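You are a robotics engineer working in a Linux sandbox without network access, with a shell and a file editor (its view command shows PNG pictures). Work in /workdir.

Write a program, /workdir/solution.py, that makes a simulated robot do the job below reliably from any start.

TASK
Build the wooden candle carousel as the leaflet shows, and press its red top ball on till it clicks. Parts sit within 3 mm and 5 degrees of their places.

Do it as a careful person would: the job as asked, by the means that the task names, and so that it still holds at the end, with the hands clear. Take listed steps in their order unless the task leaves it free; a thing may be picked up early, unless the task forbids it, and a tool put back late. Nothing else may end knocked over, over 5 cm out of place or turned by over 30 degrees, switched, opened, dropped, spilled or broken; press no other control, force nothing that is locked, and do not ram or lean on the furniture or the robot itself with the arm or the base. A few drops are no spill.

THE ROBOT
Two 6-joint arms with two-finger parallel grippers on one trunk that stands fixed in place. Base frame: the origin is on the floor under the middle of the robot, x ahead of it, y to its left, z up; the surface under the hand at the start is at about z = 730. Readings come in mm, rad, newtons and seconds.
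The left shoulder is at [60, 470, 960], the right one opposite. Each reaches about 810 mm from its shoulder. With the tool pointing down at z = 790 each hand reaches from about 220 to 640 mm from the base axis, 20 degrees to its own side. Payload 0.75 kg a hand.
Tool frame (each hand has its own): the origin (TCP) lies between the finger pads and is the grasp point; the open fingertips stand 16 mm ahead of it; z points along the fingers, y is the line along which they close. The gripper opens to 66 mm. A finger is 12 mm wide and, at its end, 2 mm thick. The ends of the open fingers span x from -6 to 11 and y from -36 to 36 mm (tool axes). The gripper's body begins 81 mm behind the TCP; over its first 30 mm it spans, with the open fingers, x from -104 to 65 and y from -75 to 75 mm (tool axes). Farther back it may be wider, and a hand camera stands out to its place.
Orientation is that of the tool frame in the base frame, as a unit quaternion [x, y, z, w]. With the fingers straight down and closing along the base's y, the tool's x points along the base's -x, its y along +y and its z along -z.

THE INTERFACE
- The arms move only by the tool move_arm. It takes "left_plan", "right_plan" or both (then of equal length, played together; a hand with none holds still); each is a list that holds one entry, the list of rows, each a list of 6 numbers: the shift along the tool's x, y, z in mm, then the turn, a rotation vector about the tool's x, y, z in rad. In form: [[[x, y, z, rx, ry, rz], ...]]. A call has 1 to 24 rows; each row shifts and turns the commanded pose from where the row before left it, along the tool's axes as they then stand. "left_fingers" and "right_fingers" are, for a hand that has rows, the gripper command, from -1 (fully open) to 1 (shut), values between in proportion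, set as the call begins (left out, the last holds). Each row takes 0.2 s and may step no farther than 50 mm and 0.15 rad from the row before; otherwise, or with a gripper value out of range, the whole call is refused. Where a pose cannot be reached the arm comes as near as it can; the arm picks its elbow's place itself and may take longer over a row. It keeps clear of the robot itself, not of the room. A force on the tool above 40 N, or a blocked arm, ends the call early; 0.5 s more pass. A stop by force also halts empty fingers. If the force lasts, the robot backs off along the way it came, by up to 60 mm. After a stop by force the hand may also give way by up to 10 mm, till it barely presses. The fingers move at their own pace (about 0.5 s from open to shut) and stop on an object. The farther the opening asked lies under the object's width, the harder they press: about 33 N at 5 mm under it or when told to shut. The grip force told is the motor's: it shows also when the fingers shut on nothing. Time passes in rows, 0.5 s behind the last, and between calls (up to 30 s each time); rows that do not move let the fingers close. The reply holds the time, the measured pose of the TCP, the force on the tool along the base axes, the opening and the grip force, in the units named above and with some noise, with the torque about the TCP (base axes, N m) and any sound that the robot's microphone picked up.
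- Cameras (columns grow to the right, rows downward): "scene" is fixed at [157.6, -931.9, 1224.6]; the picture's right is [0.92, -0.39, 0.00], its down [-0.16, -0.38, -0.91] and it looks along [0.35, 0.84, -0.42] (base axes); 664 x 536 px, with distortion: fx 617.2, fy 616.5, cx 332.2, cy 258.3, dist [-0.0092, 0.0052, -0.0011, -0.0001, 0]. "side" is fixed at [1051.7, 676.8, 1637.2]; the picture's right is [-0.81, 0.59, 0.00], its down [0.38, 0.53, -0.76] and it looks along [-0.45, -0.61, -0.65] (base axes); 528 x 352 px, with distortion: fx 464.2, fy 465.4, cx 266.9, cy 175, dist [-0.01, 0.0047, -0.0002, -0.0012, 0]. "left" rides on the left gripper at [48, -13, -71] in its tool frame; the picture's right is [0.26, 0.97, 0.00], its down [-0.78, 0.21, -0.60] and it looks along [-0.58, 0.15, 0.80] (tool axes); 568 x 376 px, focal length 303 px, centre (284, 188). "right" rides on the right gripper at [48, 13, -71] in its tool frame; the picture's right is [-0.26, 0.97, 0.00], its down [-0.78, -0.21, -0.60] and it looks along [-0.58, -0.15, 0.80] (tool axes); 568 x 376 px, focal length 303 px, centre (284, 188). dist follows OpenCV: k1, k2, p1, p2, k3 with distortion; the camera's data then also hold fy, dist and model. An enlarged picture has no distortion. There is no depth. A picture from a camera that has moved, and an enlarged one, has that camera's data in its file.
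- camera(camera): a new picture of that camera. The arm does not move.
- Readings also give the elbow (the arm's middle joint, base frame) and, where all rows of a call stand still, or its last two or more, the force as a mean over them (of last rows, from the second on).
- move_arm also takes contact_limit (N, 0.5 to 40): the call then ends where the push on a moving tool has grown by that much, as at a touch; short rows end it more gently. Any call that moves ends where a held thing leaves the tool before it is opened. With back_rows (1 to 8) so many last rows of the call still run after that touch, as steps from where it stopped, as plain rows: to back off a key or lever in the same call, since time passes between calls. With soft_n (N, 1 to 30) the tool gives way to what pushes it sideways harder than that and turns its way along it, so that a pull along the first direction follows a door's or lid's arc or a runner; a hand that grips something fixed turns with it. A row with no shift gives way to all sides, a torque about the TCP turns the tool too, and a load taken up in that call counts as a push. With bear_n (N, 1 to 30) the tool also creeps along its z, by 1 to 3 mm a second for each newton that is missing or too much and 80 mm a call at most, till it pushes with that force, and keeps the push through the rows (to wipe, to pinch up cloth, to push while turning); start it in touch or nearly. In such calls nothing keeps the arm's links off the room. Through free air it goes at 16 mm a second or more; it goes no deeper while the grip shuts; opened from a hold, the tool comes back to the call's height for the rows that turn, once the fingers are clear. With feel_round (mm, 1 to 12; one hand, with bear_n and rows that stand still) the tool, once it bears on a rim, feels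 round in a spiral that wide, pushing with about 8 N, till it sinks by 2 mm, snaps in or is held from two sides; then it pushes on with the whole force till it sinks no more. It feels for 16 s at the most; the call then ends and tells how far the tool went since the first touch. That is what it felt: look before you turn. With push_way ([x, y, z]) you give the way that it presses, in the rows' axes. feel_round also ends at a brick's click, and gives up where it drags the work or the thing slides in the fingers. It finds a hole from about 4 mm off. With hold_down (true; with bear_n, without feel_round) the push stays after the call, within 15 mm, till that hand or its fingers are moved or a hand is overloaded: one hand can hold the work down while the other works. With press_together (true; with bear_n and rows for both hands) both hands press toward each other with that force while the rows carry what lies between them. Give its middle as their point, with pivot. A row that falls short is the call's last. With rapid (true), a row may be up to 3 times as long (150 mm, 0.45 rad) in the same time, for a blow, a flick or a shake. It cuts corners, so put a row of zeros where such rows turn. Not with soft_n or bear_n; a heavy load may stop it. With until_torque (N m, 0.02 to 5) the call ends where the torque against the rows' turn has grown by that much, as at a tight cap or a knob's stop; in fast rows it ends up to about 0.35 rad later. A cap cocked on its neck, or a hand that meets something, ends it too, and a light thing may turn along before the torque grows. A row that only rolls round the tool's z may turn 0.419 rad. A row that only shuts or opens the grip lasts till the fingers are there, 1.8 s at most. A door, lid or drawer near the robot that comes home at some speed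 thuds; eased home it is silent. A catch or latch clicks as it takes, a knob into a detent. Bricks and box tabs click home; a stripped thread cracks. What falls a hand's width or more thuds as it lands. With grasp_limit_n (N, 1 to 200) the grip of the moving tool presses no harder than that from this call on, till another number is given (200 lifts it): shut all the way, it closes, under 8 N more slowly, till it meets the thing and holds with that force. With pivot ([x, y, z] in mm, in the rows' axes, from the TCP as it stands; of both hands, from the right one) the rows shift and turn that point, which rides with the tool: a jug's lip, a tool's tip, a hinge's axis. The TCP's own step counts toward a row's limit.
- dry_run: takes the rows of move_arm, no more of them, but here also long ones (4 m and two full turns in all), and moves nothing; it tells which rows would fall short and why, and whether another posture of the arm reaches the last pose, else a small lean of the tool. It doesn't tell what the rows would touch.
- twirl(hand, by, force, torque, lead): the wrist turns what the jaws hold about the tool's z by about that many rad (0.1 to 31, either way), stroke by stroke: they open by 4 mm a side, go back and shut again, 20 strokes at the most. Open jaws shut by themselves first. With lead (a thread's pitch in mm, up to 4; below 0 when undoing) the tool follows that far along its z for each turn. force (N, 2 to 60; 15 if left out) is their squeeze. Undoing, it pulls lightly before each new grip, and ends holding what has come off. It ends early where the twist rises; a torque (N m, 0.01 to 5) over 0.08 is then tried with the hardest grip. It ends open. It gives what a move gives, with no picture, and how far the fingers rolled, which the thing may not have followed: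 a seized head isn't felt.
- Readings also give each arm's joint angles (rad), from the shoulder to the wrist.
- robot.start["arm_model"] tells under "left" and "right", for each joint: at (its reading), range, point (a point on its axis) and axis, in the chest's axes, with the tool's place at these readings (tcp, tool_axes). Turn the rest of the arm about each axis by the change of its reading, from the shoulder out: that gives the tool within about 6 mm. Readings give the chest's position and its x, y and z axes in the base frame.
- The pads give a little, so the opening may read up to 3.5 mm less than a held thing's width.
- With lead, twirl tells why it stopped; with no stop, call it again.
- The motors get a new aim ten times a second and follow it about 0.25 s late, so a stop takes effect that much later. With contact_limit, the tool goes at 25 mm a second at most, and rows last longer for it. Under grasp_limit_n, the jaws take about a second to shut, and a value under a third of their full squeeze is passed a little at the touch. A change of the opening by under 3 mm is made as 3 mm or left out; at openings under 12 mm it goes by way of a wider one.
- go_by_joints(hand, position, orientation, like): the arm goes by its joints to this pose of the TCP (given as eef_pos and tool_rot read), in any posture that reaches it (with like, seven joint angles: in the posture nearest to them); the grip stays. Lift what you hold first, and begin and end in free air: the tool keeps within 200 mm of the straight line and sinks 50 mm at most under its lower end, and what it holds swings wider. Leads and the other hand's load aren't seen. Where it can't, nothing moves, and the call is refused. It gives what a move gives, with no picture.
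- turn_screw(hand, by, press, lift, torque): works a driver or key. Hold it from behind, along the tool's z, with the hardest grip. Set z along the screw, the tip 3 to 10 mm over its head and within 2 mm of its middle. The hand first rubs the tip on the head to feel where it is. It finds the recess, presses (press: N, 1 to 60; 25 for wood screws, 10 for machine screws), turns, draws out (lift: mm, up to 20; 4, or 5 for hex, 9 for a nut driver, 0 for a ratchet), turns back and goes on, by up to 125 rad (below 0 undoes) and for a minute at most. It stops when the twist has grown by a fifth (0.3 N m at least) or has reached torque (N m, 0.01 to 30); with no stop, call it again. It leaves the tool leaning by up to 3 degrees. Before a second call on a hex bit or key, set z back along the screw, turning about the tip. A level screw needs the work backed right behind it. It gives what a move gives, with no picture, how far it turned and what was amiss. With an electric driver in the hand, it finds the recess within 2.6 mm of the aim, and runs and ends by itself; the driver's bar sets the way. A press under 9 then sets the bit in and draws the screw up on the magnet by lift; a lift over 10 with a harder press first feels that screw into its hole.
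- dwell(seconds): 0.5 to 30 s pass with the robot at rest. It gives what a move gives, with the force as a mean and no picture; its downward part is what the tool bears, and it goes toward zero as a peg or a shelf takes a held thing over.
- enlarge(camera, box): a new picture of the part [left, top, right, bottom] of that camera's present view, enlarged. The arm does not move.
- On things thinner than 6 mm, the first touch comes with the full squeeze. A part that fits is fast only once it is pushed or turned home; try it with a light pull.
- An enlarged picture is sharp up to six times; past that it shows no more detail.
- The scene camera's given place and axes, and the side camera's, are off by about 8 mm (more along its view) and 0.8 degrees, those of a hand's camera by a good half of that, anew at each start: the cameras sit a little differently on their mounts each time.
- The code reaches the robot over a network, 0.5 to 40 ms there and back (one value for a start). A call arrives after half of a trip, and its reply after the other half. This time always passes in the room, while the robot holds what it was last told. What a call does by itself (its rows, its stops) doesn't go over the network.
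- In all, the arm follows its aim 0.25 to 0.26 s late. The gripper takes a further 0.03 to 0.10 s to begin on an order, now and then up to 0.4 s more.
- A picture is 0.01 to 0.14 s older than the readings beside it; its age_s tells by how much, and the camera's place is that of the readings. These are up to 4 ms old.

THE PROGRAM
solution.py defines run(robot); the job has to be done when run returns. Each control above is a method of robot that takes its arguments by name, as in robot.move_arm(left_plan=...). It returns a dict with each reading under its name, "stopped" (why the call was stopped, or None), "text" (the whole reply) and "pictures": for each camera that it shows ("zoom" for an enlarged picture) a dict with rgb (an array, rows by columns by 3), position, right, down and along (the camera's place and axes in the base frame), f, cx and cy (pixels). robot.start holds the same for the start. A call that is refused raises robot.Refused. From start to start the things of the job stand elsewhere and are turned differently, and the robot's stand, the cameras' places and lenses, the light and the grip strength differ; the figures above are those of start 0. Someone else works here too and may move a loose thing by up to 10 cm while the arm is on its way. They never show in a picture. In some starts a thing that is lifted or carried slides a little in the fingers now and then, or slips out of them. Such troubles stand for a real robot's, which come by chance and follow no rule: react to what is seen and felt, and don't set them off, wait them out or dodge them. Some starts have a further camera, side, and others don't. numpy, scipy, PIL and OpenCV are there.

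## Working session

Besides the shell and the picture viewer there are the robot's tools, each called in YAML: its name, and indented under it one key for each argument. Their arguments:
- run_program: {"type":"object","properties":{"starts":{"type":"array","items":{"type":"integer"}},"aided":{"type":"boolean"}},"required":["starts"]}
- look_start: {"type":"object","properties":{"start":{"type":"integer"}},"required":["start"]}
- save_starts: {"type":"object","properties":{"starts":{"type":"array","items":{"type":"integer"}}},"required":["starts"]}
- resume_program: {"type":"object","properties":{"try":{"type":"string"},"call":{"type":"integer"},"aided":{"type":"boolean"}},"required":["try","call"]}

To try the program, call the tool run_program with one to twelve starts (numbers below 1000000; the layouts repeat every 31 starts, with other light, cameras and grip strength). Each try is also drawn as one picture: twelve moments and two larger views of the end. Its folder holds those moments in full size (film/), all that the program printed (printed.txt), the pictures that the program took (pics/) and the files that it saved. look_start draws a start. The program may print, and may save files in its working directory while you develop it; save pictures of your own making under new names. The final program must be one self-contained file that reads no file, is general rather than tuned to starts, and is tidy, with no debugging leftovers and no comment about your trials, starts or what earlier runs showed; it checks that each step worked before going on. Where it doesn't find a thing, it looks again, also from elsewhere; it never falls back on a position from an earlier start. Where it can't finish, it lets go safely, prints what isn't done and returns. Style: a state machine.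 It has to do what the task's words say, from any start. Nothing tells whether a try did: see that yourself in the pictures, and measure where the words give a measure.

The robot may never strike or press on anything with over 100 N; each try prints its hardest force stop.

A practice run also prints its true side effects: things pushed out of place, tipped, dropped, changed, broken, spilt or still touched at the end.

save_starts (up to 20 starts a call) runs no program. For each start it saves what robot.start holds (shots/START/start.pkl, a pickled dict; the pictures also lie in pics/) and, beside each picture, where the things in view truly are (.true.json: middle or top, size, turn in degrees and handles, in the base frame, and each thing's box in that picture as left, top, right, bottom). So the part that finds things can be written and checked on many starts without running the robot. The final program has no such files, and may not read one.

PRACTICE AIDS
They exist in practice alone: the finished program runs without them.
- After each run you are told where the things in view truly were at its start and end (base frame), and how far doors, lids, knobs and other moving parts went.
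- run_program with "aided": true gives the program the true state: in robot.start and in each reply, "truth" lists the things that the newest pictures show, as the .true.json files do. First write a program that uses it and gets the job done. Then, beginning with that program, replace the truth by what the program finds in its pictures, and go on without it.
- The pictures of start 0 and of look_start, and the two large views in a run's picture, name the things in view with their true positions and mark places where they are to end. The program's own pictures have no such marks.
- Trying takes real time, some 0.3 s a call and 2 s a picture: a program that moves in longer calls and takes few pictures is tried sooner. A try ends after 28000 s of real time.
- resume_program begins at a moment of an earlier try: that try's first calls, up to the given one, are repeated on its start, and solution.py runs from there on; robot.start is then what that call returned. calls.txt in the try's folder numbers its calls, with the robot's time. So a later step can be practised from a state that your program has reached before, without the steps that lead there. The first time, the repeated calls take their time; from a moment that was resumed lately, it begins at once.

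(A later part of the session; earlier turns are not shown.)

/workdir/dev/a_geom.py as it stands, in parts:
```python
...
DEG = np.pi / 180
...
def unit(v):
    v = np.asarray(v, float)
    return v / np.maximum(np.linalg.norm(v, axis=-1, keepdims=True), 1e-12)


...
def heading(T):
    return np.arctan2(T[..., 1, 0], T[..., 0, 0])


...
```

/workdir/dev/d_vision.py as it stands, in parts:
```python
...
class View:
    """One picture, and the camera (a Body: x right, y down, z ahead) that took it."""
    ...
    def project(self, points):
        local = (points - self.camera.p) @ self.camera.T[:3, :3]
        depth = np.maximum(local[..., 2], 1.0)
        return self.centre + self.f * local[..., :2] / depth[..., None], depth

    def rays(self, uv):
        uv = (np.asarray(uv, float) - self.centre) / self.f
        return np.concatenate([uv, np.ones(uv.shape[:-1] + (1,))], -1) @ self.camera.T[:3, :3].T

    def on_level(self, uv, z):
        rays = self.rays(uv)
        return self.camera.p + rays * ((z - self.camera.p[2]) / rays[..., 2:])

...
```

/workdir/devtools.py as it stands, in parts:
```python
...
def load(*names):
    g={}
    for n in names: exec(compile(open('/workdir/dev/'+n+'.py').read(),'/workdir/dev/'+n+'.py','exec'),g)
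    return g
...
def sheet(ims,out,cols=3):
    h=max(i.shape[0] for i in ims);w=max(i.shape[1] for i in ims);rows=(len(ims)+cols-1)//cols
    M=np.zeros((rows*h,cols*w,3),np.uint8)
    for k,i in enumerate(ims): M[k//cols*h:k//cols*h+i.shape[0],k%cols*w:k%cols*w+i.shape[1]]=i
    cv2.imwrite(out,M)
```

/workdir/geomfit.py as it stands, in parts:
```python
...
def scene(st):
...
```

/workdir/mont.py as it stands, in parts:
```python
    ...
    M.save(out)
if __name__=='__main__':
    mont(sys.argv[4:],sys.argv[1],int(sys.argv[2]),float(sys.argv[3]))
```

View /workdir/tmp/a.png

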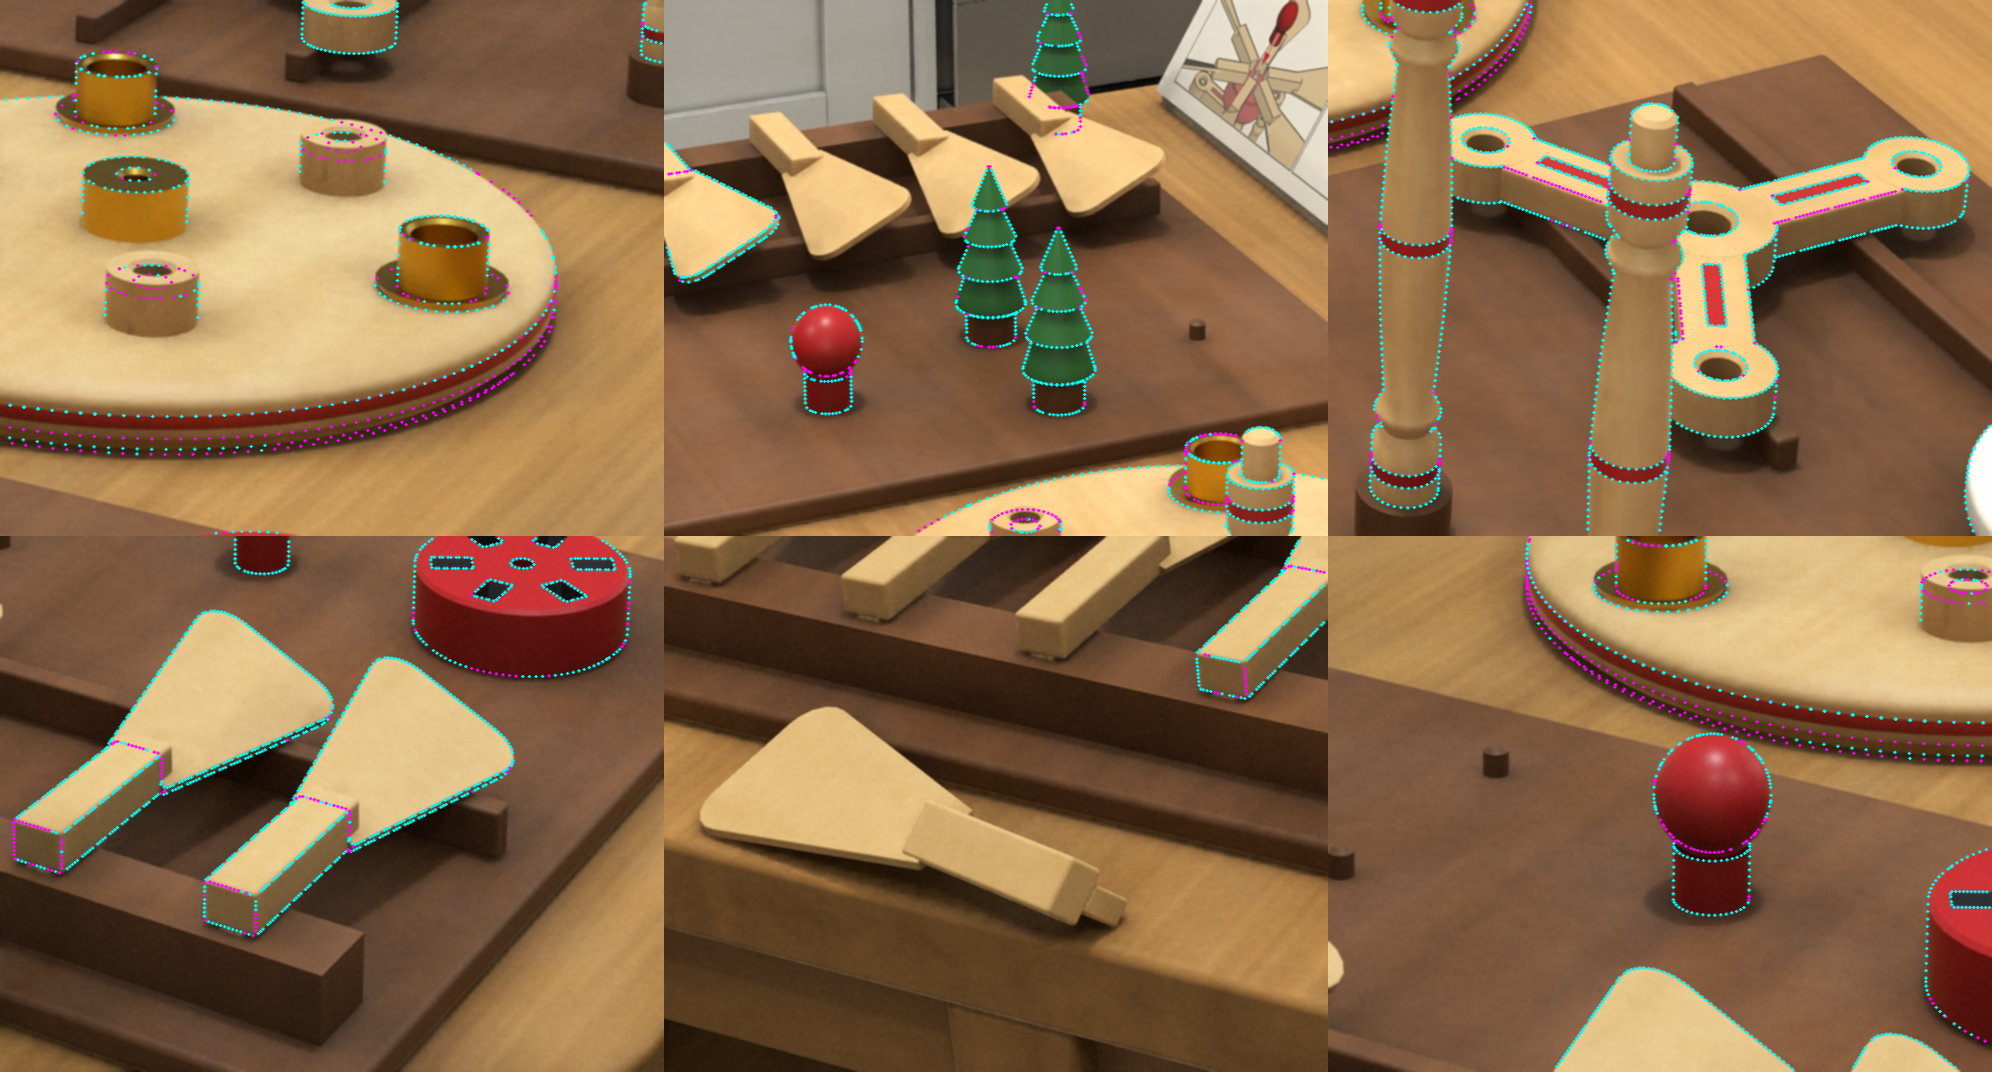

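View /workdir/start0/pics/000_scene.png

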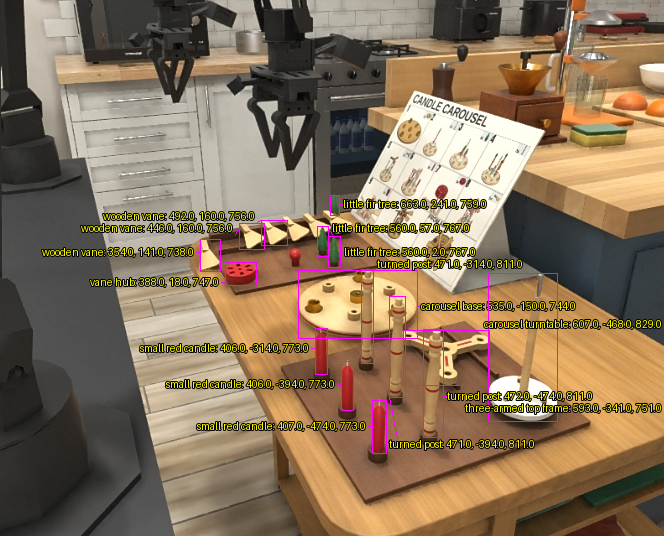

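```bash
cd /workdir && cat tmp/v3.py && cat tmp/par.json | tr -d ' \n' && cat geomfit.py && ls runs/008_start0 runs/008_start0/pics && cat shots/0/pics/*scene.true.json | tr -d ' \n' | head -c 3000
```

```text
from geomfit import *
from scipy.spatial import cKDTree
P=pickle.load(open('tmp/poses.pkl','rb'))
scenes=[]
for st in (0,14,15,19):
    bodies,cams,vs=scene(st)
    for b,(T,T0) in zip(bodies,P[st][0]): b.T,b.T0=T,T0
    for c in cams: cams[c].T0=cams[c].T.copy();cams[c].T=P[st][1][c]
    V=[(t,View(p,k)) for t,p,k in vs if t not in('leaflet','all','tray')];del vs
    pri=[Prior(k,6,0.6*DEG,T=k.T0) for k in cams.values()]
    for b in bodies:
        if b.name=='base': pri.append(Prior(b,0.02,[1e-5,1e-5,1e-3],T=b.T0))
        elif b.name=='vane': pri.append(Prior(b,3,0.06,T=b.T0))
        else:
            T=b.T0.copy()
            if b.name in('frame','hub','ball'): T[2,3]={'frame':746,'hub':738,'ball':738}[b.name]
            if b.name=='turntable': T[2,3]=730 if T[2,3]<734 else 738 if abs(heading(T)/DEG-60)>3 else 739
            pri.append(Prior(b,[1,1,0.05] if b.name not in('turntable','post') else [.5,.5,.3],[.004,.004,.03],T=T,about=T[:3,3]))
    for h in [p for p in pri if p.body.name=='ball' and st==15]: h.root*=5
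    # cups on tray hide feet
    occ=[Body('c',Shape().lathe([(10,0),(10,10.5),(0,10.5)],ANY).done(),pose([b.p[0],b.p[1],738])) for b in bodies if b.name in('candle','post')]
    occ+=[Body('c',Shape().bar((-150,-8,0),(150,8,15),.1,ANY).done(),pose([b.p[0],b.p[1],738])) for b in bodies if b.name=='vane']
    scenes.append((bodies,V,pri,occ))
keys=[(n,k) for n in PAR for k in PAR[n]];P0={n:dict(PAR[n]) for n in PAR}
FIX={('base','R'),('base','ch'),('hub','R'),('hub','H'),('frame','H'),('post','H'),('turntable','ph')}
for it,reach in enumerate(eval(sys.argv[1])):
    S={n:g['mk_'+n](**PAR[n]) for n in PAR};D={}
    for n,k in keys:
        for e in(1e-4,-1e-4):
            s=g['mk_'+n](**{**PAR[n],k:PAR[n][k]+e})
            tr=cKDTree(s.edges[:,:3]);d,i=tr.query(S[n].edges[:,:3]);D[n,k]=np.where(d[:,None]<5e-4,(s.edges[i,:3]-S[n].edges[:,:3])/e,0)
            if (d<5e-4).mean()>0.98: break
    trees={n:cKDTree(S[n].edges[:,:3]) for n in S}
    nk=len(keys);Hs=np.zeros((nk,nk));gs=np.zeros(nk);back=[];tot=np.zeros(2)
    for bodies,V,pri,occ in scenes:
        for b in bodies: b.shape=S[b.name]
        slot={id(p.body):slice(nk+6*i,nk+6*i+6) for i,p in enumerate(pri)};N=nk+6*len(pri);H=np.zeros((N,N));G=np.zeros(N);piv={id(p.body):apply(p.body.T@inv(p.T),p.about) for p in pri}
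        for p in pri:
            st=np.linalg.inv(p.root@p.root.T);k=slot[id(p.body)];H[k,k]+=st;G[k]-=st@step_between(p.T,p.body.T,p.about)
        for t,v in V:
            for c in contours([v],[b for b in bodies if b.name==t],bodies+occ,600):
                c.scan(reach);pts,miss,w=c.match(reach*0.4);w=w*np.where(c.faint,.4,1)/4
                tot+=[(w*miss**2).sum(),w.sum()]
                J=np.zeros((len(miss),N));sl=c.slopes(pts,piv[id(c.body)]);J[:,slot[id(c.body)]]=sl;J[:,slot[id(v.camera)]]=-c.slopes(pts,piv[id(v.camera)])
                idx=trees[t].query(c.local)[1];gl=sl[:,:3]@c.body.T[:3,:3]
                for j,(n,k) in enumerate(keys):
                    if n==t: J[:,j]=(gl*D[n,k][idx]).sum(1)
                H+=J.T@(J*w[:,None]);G+=J.T@(w*miss)
        Hi=np.linalg.inv(H[nk:,nk:]);Hs+=H[:nk,:nk]-H[:nk,nk:]@Hi@H[nk:,:nk];gs+=G[:nk]-H[:nk,nk:]@Hi@G[nk:];back.append((Hi,H[nk:,:nk],G[nk:],piv))
    pw=np.array([1e5 if k in FIX else 1/1.0**2 for k in keys]);cur=np.array([PAR[n][k]-P0[n][k] for n,k in keys])
    dk=np.linalg.solve(Hs+np.diag(pw),gs-pw*cur);sd=np.sqrt(np.diag(np.linalg.inv(Hs+np.diag(pw))))
    for (n,k),d in zip(keys,dk): PAR[n][k]+=d
    for (bodies,V,pri,occ),(Hi,B,G,piv) in zip(scenes,back):
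        st=Hi@(G-B@dk)
        for i,p in enumerate(pri): p.body.T=nudged(p.body.T,st[6*i:6*i+6],piv[id(p.body)])
    print(it,reach,np.sqrt(tot[0]/tot[1]),tot[1],flush=True)
for n in PAR: print(n,' '.join('%s=%.2f%s'%(k,v,'?' if sd[keys.index((n,k))]>.15 else '') for k,v in PAR[n].items()))
json.dump(PAR,open('tmp/par.json','w'))
pickle.dump({st:([(b.T,b.T0) for b in sc[0]],{p.body.name:p.body.T for p in sc[2][:2]}) for st,sc in zip((0,14,15,19),scenes)},open('tmp/poses.pkl','wb'))
for sc in scenes: print([(b.name,(b.p-sc[0][0].p).round(1).tolist(),(rotvec(b.T[:3,:3])/DEG).round(1).tolist()) for b in sc[0] if b.name in('vane','turntable','frame','ball')],[round(b.p[2],2) for b in sc[0] if b.name=='post'])
S={n:g['mk_'+n](**PAR[n]) for n in PAR};ims=[]
for si,t,k in [(1,'base',1),(0,'tree',0),(0,'post',8),(1,'vane',0),(3,'vane',1),(1,'ball',0)]:
    bodies,V,pri,occ=scenes[si]
    for b in bodies: b.shape=S[b.name]
    ims.append(draw(g,[v for tt,v in V if tt==t][k],bodies,bodies+occ))
sheet(ims,'tmp/a.png')
{"base":{"R":94.99943479776348,"H":16.045851127059443,"fil":6.715634320393687,"s0":4.322550556385115,"s1":9.341122409228534,"sr":58.05974110708365,"so":9.901484240319277,"sh":24.66734218826429,"si":4.0581963323662995,"bo":11.864295600210582,"bh":27.943524289125026,"bi":4.339669559280623,"cr":74.99559080454891,"co":9.70462580504694,"ch":28.99981419991789,"ci":9.51407082681028,"do":14.484035587400824,"dh":15.859139294120677},"turntable":{"R":39.89866622296433,"z0":10.08991199919598,"z1":17.668726042033644,"fil":1.462191502476001,"sr":4.9964621369177795,"sh":153.77084755735552,"pr":2.8126991886537933,"ph":180.50002634082466,"gr":26.025642028022514,"go":2.957532682601318,"gh":24.81780262690487,"lr":3.0},"candle":{"R":6.942850145667903,"h0":61.83520077737415,"h1":69.79144651707641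,"r1":2.033447985670984,"wr":0.5,"H":70.0},"tree":{"tr":7.826971385289631,"z0":11.071333575124825,"r0":11.081967950561172,"z1":23.543422760929765,"r1":10.123542567329729,"z2":34.56276250752262,"r2":8.176711646378838,"z3":45.51428061606298,"r3":5.420289124503251,"n1":7.5955871570438225,"n2":5.486387371792228,"n3":3.281929665066132,"H":59.07203500451051,"b0":0.658267154290244},"hub":{"R":26.99990412504063,"H":17.999969596090523,"c":1.0655551577174545,"hr":2.912544727506755,"x0":12.599495898487248,"x1":23.00601503457164,"w":3.2018003429312816},"ball":{"R":10.904352254615066,"zc":21.382907243948495,"nr":7.0794299573450115,"nh":10.927491248096148},"frame":{"R":58.068049086779865,"ro":12.009800646584372,"co":15.987176933177523,"w":7.841827947922212,"H":9.999454897906704,"hi":5.636863326247703,"ci":7.140455749658324,"p0":18.978075039671175,"p1":43.11480463023228,"pw":2.059869663383263},"vane":{"x0":-6.360637184650407,"x1":33.94039548418949,"w":6.096451918444879,"H":9.439524302192494,"px":4.0,"py":2.6,"pd":11.0,"b0":32.60890234830618,"w0":8.008568044382146,"b1":96.57582683679165,"w1":19.194427386584586,"cr":8.0689797259863,"t":1.0707037498162764,"bz":4.731418933584836,"pitch":26.726632858589575},"post":{"gr":4.023068775160523,"z0":9.534315309188838,"R":7.07628551335295,"b0":14.469609528312816,"b1":17.523630127035418,"z1":21.89991728829882,"n1":5.122976728774671,"zn":24.917187229838945,"zb":29.066007825896847,"rb":6.833347902264391,"zs":33.17744047230966,"rs":5.096217916355262,"zm":72.0,"rm":7.1476832456515975,"m0":70.4786478598129,"rq":6.401929545367467,"H":144.00021043856444}}from devtools import *
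g=load('a_geom','b_shape','c_parts','d_vision','shapes_param');globals().update(g)
import json
if os.path.exists('tmp/par.json'):
    for n,d in json.load(open('tmp/par.json')).items():
        if n in PAR and set(d)==set(PAR[n]): PAR[n].update(d)
S={n:g['mk_'+n](**PAR[n]) for n in PAR}
NAME={'carousel base':'base','carousel turntable':'turntable','little fir tree':'tree','turned post':'post','small red candle':'candle','three-armed top frame':'frame','vane hub':'hub','wooden vane':'vane'}
def scene(st):
    d=f'runs/008_start{st}';L=pickle.load(open(d+'/log.pkl','rb'));tr=pickle.load(open(d+'/truth.pkl','rb'))
    bodies=[]
    for t in tr:
        n=NAME[t['name']]
        if t['tilt']>2: continue
        yaw=(t['yaw']+90)*DEG;c=np.array(t['centre']);p=np.r_[c[:2],t['foot_top_z'][0]]
        if n=='frame': p[0]+=14.5;yaw=np.pi;p[0]-=29;yaw=0
        if n=='vane': yaw=-np.pi/2;p=c+[0,45.5,-3]
        b=Body(n,S[n],pose(p,turn(Z*yaw)));b.T0=b.T.copy();bodies.append(b)
    if st in(0,14,15,19):
        B=bodies[0].p;b=Body('ball',S['ball'],pose([B[0]-35,B[1]+180,738]));b.T0=b.T.copy();bodies.append(b)
    cams={c:Body(c,None,camT([l for l in L if l['cam']==c][0]['pic'])) for c in('scene','side')}
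    views=[]
    for l in L:
        if l['tag'] in('tray','leaflet','all'): 
            views.append((l['tag'],l['pic'],cams[l['cam']]));continue
        views.append((NAME.get(l['tag'],l['tag']),l['pic'],cams[l['cam']]))
    return bodies,cams,views
runs/008_start0:
calls.txt
film
film.png
log.pkl
pics
printed.txt
solution.py
truth.pkl

runs/008_start0/pics:
000_left.json
000_left.png
000_right.json
000_right.png
000_scene.json
000_scene.png
000_side.json
000_side.png
003_zoom.json
003_zoom.png
004_zoom.json
004_zoom.png
005_zoom.json
005_zoom.png
006_zoom.json
006_zoom.png
007_zoom.json
007_zoom.png
008_zoom.json
008_zoom.png
009_zoom.json
009_zoom.png
010_zoom.json
010_zoom.png
011_zoom.json
011_zoom.png
012_zoom.json
012_zoom.png
013_zoom.json
013_zoom.png
014_zoom.json
014_zoom.png
015_zoom.json
015_zoom.png
016_zoom.json
016_zoom.png
017_zoom.json
017_zoom.png
018_zoom.json
018_zoom.png
019_zoom.json
019_zoom.png
020_zoom.json
020_zoom.png
021_zoom.json
021_zoom.png
022_zoom.json
022_zoom.png
023_zoom.json
023_zoom.png
024_zoom.json
024_zoom.png
025_zoom.json
025_zoom.png
026_zoom.json
026_zoom.png
027_zoom.json
027_zoom.png
028_zoom.json
028_zoom.png
029_zoom.json
029_zoom.png
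030_zoom.json
030_zoom.png
031_zoom.json
031_zoom.png
032_zoom.json
032_zoom.png
033_zoom.json
033_zoom.png
034_zoom.json
034_zoom.png
035_zoom.json
035_zoom.png
036_zoom.json
036_zoom.png
037_zoom.json
037_zoom.png
038_zoom.json
038_zoom.png
039_zoom.json
039_zoom.png
040_zoom.json
040_zoom.png
041_zoom.json
041_zoom.png
042_zoom.json
042_zoom.png
043_zoom.json
043_zoom.png
044_zoom.json
044_zoom.png
045_zoom.json
045_zoom.png
047_zoom.json
047_zoom.png
048_zoom.json
048_zoom.png
{"time_s":0.0,"things":[{"name":"carouselbase","centre":[535.0,-150.0,744.0],"size":[190.0,190.0,29.0],"yaw":-90.0,"tilt":0,"foot_top_z":[730.0,759.0],"box":[298,270,417,338]},{"name":"carouselturntable","centre":[607.0,-468.0,829.0],"size":[80.0,80.0,181.0],"yaw":-90.0,"tilt":0,"foot_top_z":[739.0,920.0],"box":[488,273,557,421]},{"name":"littlefirtree","centre":[560.0,57.0,767.0],"size":[22.0,22.0,58.0],"yaw":-90.0,"tilt":0,"foot_top_z":[738.0,796.0],"box":[317,226,328,256]},{"name":"turnedpost","centre":[471.0,-314.0,811.0],"size":[14.0,14.0,144.0],"yaw":-90.0,"tilt":0,"foot_top_z":[739.0,883.0],"box":[361,269,373,363]},{"name":"smallredcandle","centre":[406.0,-314.0,773.0],"size":[14.0,14.0,70.0],"yaw":-90.0,"tilt":0,"foot_top_z":[738.0,808.0],"box":[315,328,327,374]},{"name":"littlefirtree","centre":[560.0,2.0,767.0],"size":[22.0,22.0,58.0],"yaw":-90.0,"tilt":0,"foot_top_z":[738.0,796.0],"box":[328,236,340,267]},{"name":"turnedpost","centre":[471.0,-394.0,811.0],"size":[14.0,14.0,144.0],"yaw":-90.0,"tilt":0,"foot_top_z":[739.0,883.0],"box":[389,296,405,397]},{"name":"smallredcandle","centre":[406.0,-394.0,773.0],"size":[14.0,14.0,70.0],"yaw":-90.0,"tilt":0,"foot_top_z":[738.0,808.0],"box":[341,361,353,410]},{"name":"littlefirtree","centre":[663.0,241.0,759.0],"size":[22.0,22.0,58.0],"yaw":-114.0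,"tilt":0,"foot_top_z":[730.0,788.0],"box":[330,195,339,215]},{"name":"turnedpost","centre":[472.0,-474.0,811.0],"size":[14.0,14.0,144.0],"yaw":-90.0,"tilt":0,"foot_top_z":[739.0,883.0],"box":[423,329,443,437]},{"name":"smallredcandle","centre":[407.0,-474.0,773.0],"size":[14.0,14.0,70.0],"yaw":-90.0,"tilt":0,"foot_top_z":[738.0,808.0],"box":[372,400,386,453]},{"name":"three-armedtopframe","centre":[593.0,-341.0,751.0],"size":[124.0,111.0,10.0],"yaw":-90.0,"tilt":0,"foot_top_z":[746.0,756.0],"box":[403,330,489,385]},{"name":"vanehub","centre":[388.0,18.0,747.0],"size":[54.0,54.0,18.0],"yaw":85.0,"tilt":0,"foot_top_z":[738.0,756.0],"box":[225,262,256,285]},{"name":"woodenvane","centre":[354.0,141.0,738.0],"size":[103.0,35.0,26.0],"yaw":-96.0,"tilt":15,"foot_top_z":[716.0,761.0],"box":[200,239,220,271]},{"name":"woodenvane","centre":[446.0,160.0,756.0],"size":[103.0,35.0,26.0],"yaw":-90.0,"tilt":2,"foot_top_z":[742.0,770.0],"box":[239,223,264,249]},{"name":"woodenvane","centre":[492.0,160.0,756.0],"size":[103.0,35.0,26.0],"yaw":-90.0,"tilt":2,"foot_top_z":[742.0,770.0],"box":[261,220,287,245]}]}
```

```bash
cd /workdir && cat > tmp/v4.py <<'EOF'
from geomfit import *
P=pickle.load(open('tmp/poses.pkl','rb'))
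def rect(v,B,z,x0,x1,y0,y1,s):
    xs=np.arange(x1,x0,-1/s);ys=np.arange(y1,y0,-1/s)
    G=np.stack(np.meshgrid(xs,ys,indexing='ij'),-1);G=np.concatenate([G+B[:2],np.full(G.shape[:2]+(1,),z)],-1)
    uv=v.project(G)[0].astype(np.float32)
    im=cv2.remap(v.raw,uv,None,cv2.INTER_CUBIC)[...,::-1].copy()
    for x in range(int(np.ceil(x0/50)*50),x1,50):
        r=int((x1-x)*s);im[r,::3]=(255,255,0);cv2.putText(im,str(x),(2,r-2),0,0.4,(255,255,0),1)
    for y in range(int(np.ceil(y0/50)*50),y1,50):
        c=int((y1-y)*s);im[::3,c]=(255,255,0);cv2.putText(im,str(y),(c+2,12),0,0.4,(255,255,0),1)
    return im
def get(st):
    bodies,cams,vs=scene(st)
    for b,(T,T0) in zip(bodies,P[st][0]): b.T=T
    for c in cams: cams[c].T=P[st][1][c]
    out=[]
    for t,p,k in vs:
        v=View(p,k);v.raw=np.asarray(p['rgb'],np.uint8);out.append((t,v))
    return bodies,out
if __name__=='__main__':
    bodies,V=get(14);B=bodies[0].p;print(B,[(t,v.camera.name,round(v.f)) for t,v in V if t in('tray','leaflet','all')])
    T=[v for t,v in V if t=='tray']
    sheet([v.raw[...,::-1] for t,v in V if t in('tray','leaflet','all')],'tmp/a.png',3)
EOF
./py tmp/v4.py
```

```text
[485.      0.001 730.007] [('tray', 'scene', 1616), ('tray', 'scene', 1035), ('leaflet', 'scene', 912), ('all', 'scene', 738), ('tray', 'side', 1195), ('tray', 'side', 1115), ('leaflet', 'side', 716), ('all', 'side', 465)]
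```

View /workdir/tmp/a.png

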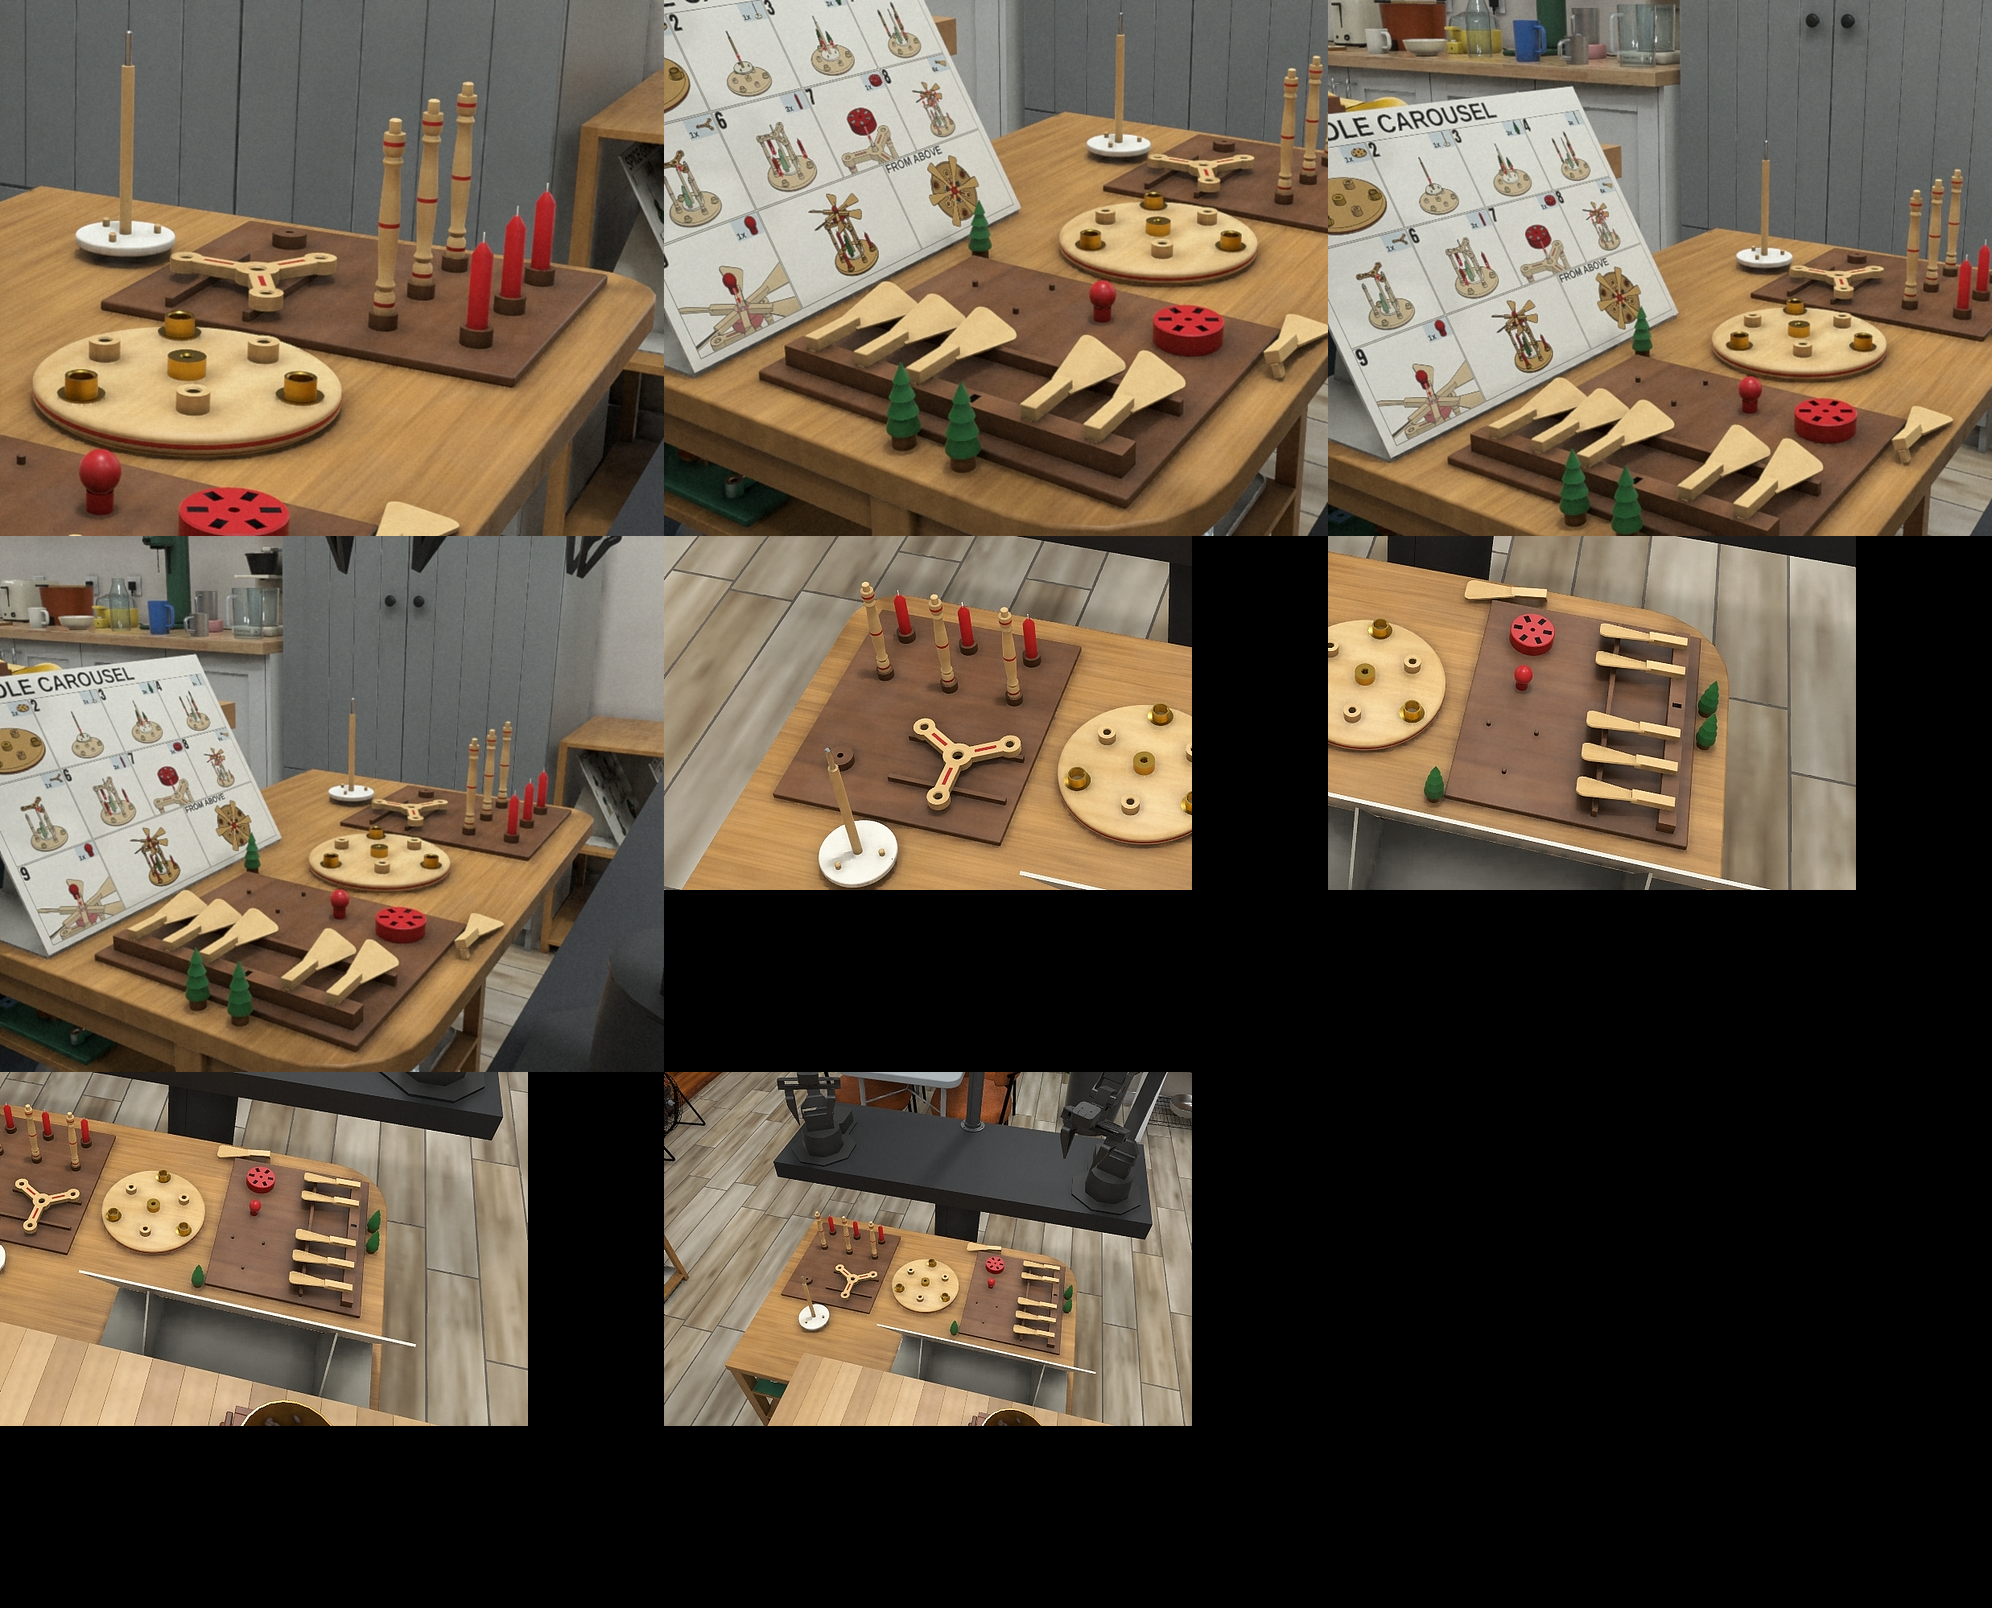

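```bash
cd /workdir && cat > tmp/v5.py <<'EOF'
from geomfit import *
sys.path.insert(0,'tmp')
from v4 import get,rect
bodies,V=get(14);B=bodies[0].p
T=[v for t,v in V if t in('tray','leaflet','all')]
def tri(obs):
    A=np.zeros((3,3));b=np.zeros(3)
    for k,uv in obs:
        v=T[k];d=unit(v.rays(np.array(uv)-[(k%3)*664,(k//3)*536]));M=np.eye(3)-np.outer(d,d);A+=M;b+=M@v.camera.p
    return (np.linalg.solve(A,b)-[B[0],B[1],0]).round(1)
def lev(k,uv,z): return (T[k].on_level(np.array(uv)-[(k%3)*664,(k//3)*536],z)-[B[0],B[1],0]).round(1)
print('leaflet low right',tri([(1,(1020,210)),(6,(80,1272))]),lev(1,(1020,210),731))
print('leaflet low left',lev(1,(697,371),731),lev(2,(1393,456),731))
print('leaflet top right',tri([(2,(1573,88)),(6,(80,1272))]))
print('leaflet top left', tri([(6,(415,1344)),(7,(1095,1372))]))
for z in (738,):
    ims=[rect(T[4],B,z,-190,190,-400,-90,2.4),rect(T[5],B,z,-190,190,90,400,2.4)]
sheet(ims,'tmp/a.png',2)
for b in bodies: print(b.name,(b.p-[B[0],B[1],0]).round(1),(heading(b.T)/DEG).round(1))
EOF
./py tmp/v5.py
```

```text
leaflet low right [180.  -69.3 729.8] [171.3 -18.9 731. ]
leaflet low left [176.4 396.4 731. ] [177.  395.8 731. ]
leaflet top right [317.8 -15.1 992.1]
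leaflet top left [ 800.1  208.  1768.3]Traceback (most recent call last):
  File "/workdir/tmp/v5.py", line 17, in <module>
    ims=[rect(T[4],B,z,-190,190,-400,-90,2.4),rect(T[5],B,z,-190,190,90,400,2.4)]
         ~~~~^^^^^^^^^^^^^^^^^^^^^^^^^^^^^^^^
  File "/workdir/tmp/v4.py", line 11, in rect
    c=int((y1-y)*s);im[::3,c]=(255,255,0);cv2.putText(im,str(y),(c+2,12),0,0.4,(255,255,0),1)
                    ~~^^^^^^^
IndexError: index 744 is out of bounds for axis 1 with size 744
```

View /workdir/tmp/a.png

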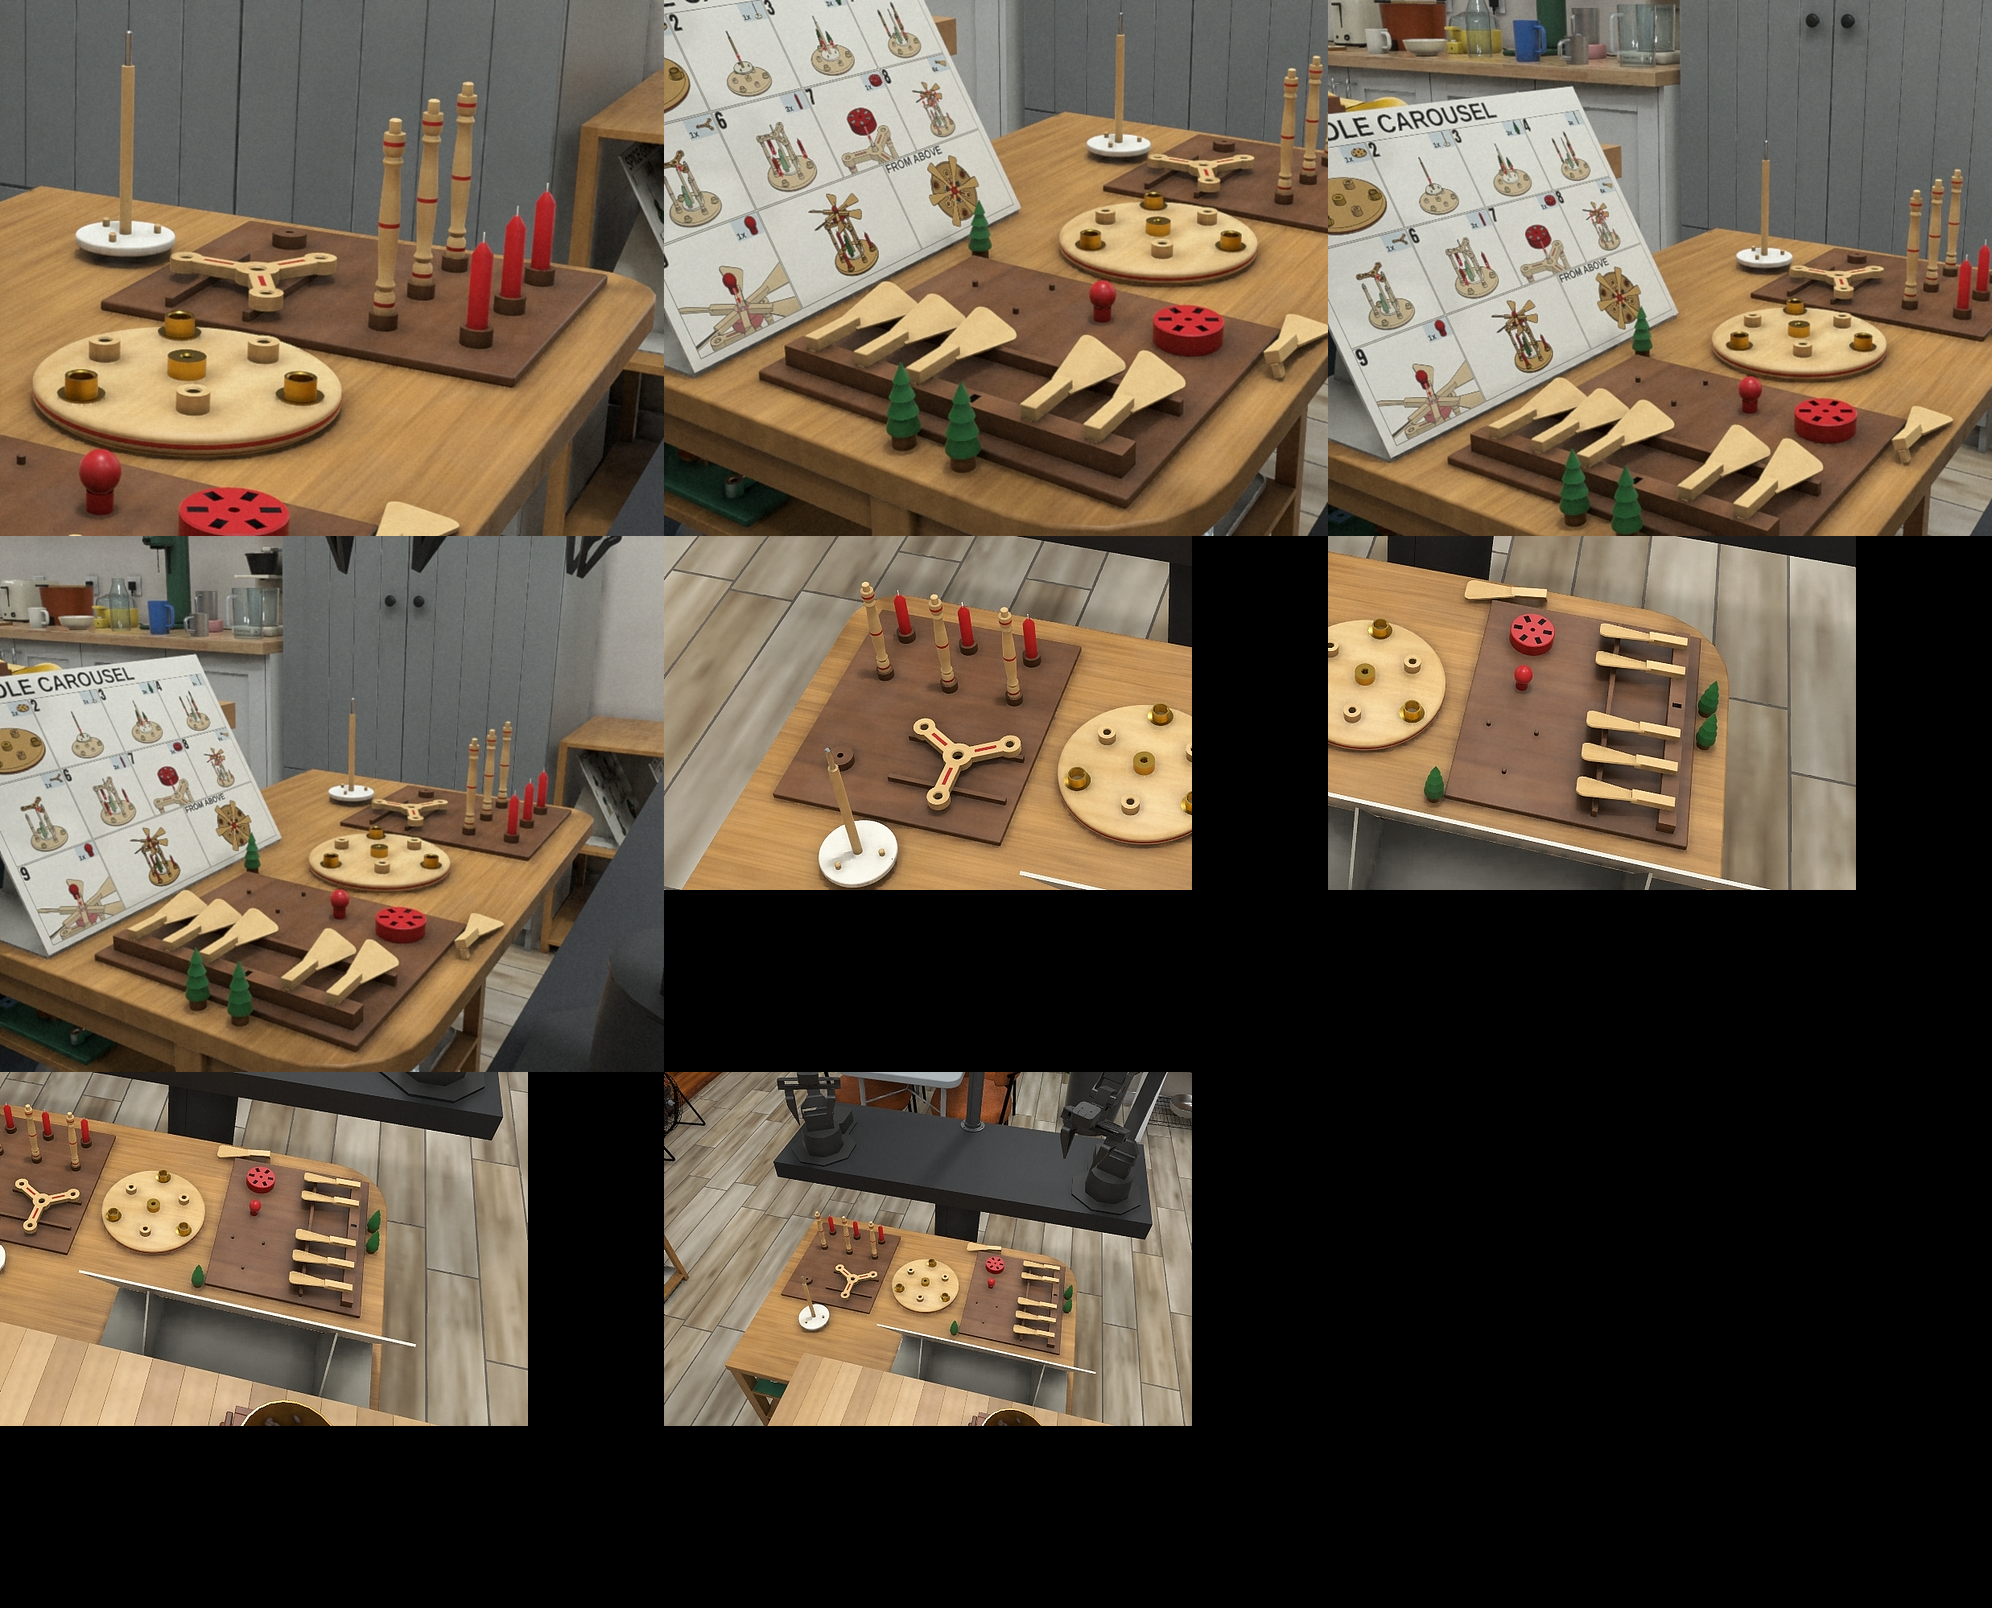

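```bash
cd /workdir && sed -i 's/int(np.ceil(x0\/50)\*50)/int(np.ceil((x0+1)\/50)*50)/; s/int(np.ceil(y0\/50)\*50)/int(np.ceil((y0+1)\/50)*50)/' tmp/v4.py && ./py tmp/v5.py | tail -16
```

```text
base [  0.   0. 730.] -0.0
turntable [ 182.5 -257.   730.2] -24.5
tree [-61.  393.4 730. ] -112.0
post [ -65.  -172.3  739.4] 0.1
candle [-130.1 -172.   738. ] 0.3
tree [-14.1 393.3 730. ] 8.0
post [ -65.1 -252.2  739.4] -1.3
candle [-130.1 -252.1  738. ] 0.1
tree [129.9 111.  730. ] 178.0
post [ -65.1 -332.2  739.4] 1.0
candle [-130.1 -332.2  738. ] -0.0
frame [  41.9 -200.   745.9] -0.0
hub [-115.   180.3  738. ] 30.0
vane [-134.7  356.   754.6] -90.0
vane [-88.7 355.9 754.6] -90.0
ball [-40.  180.3 738. ] -1.1
```

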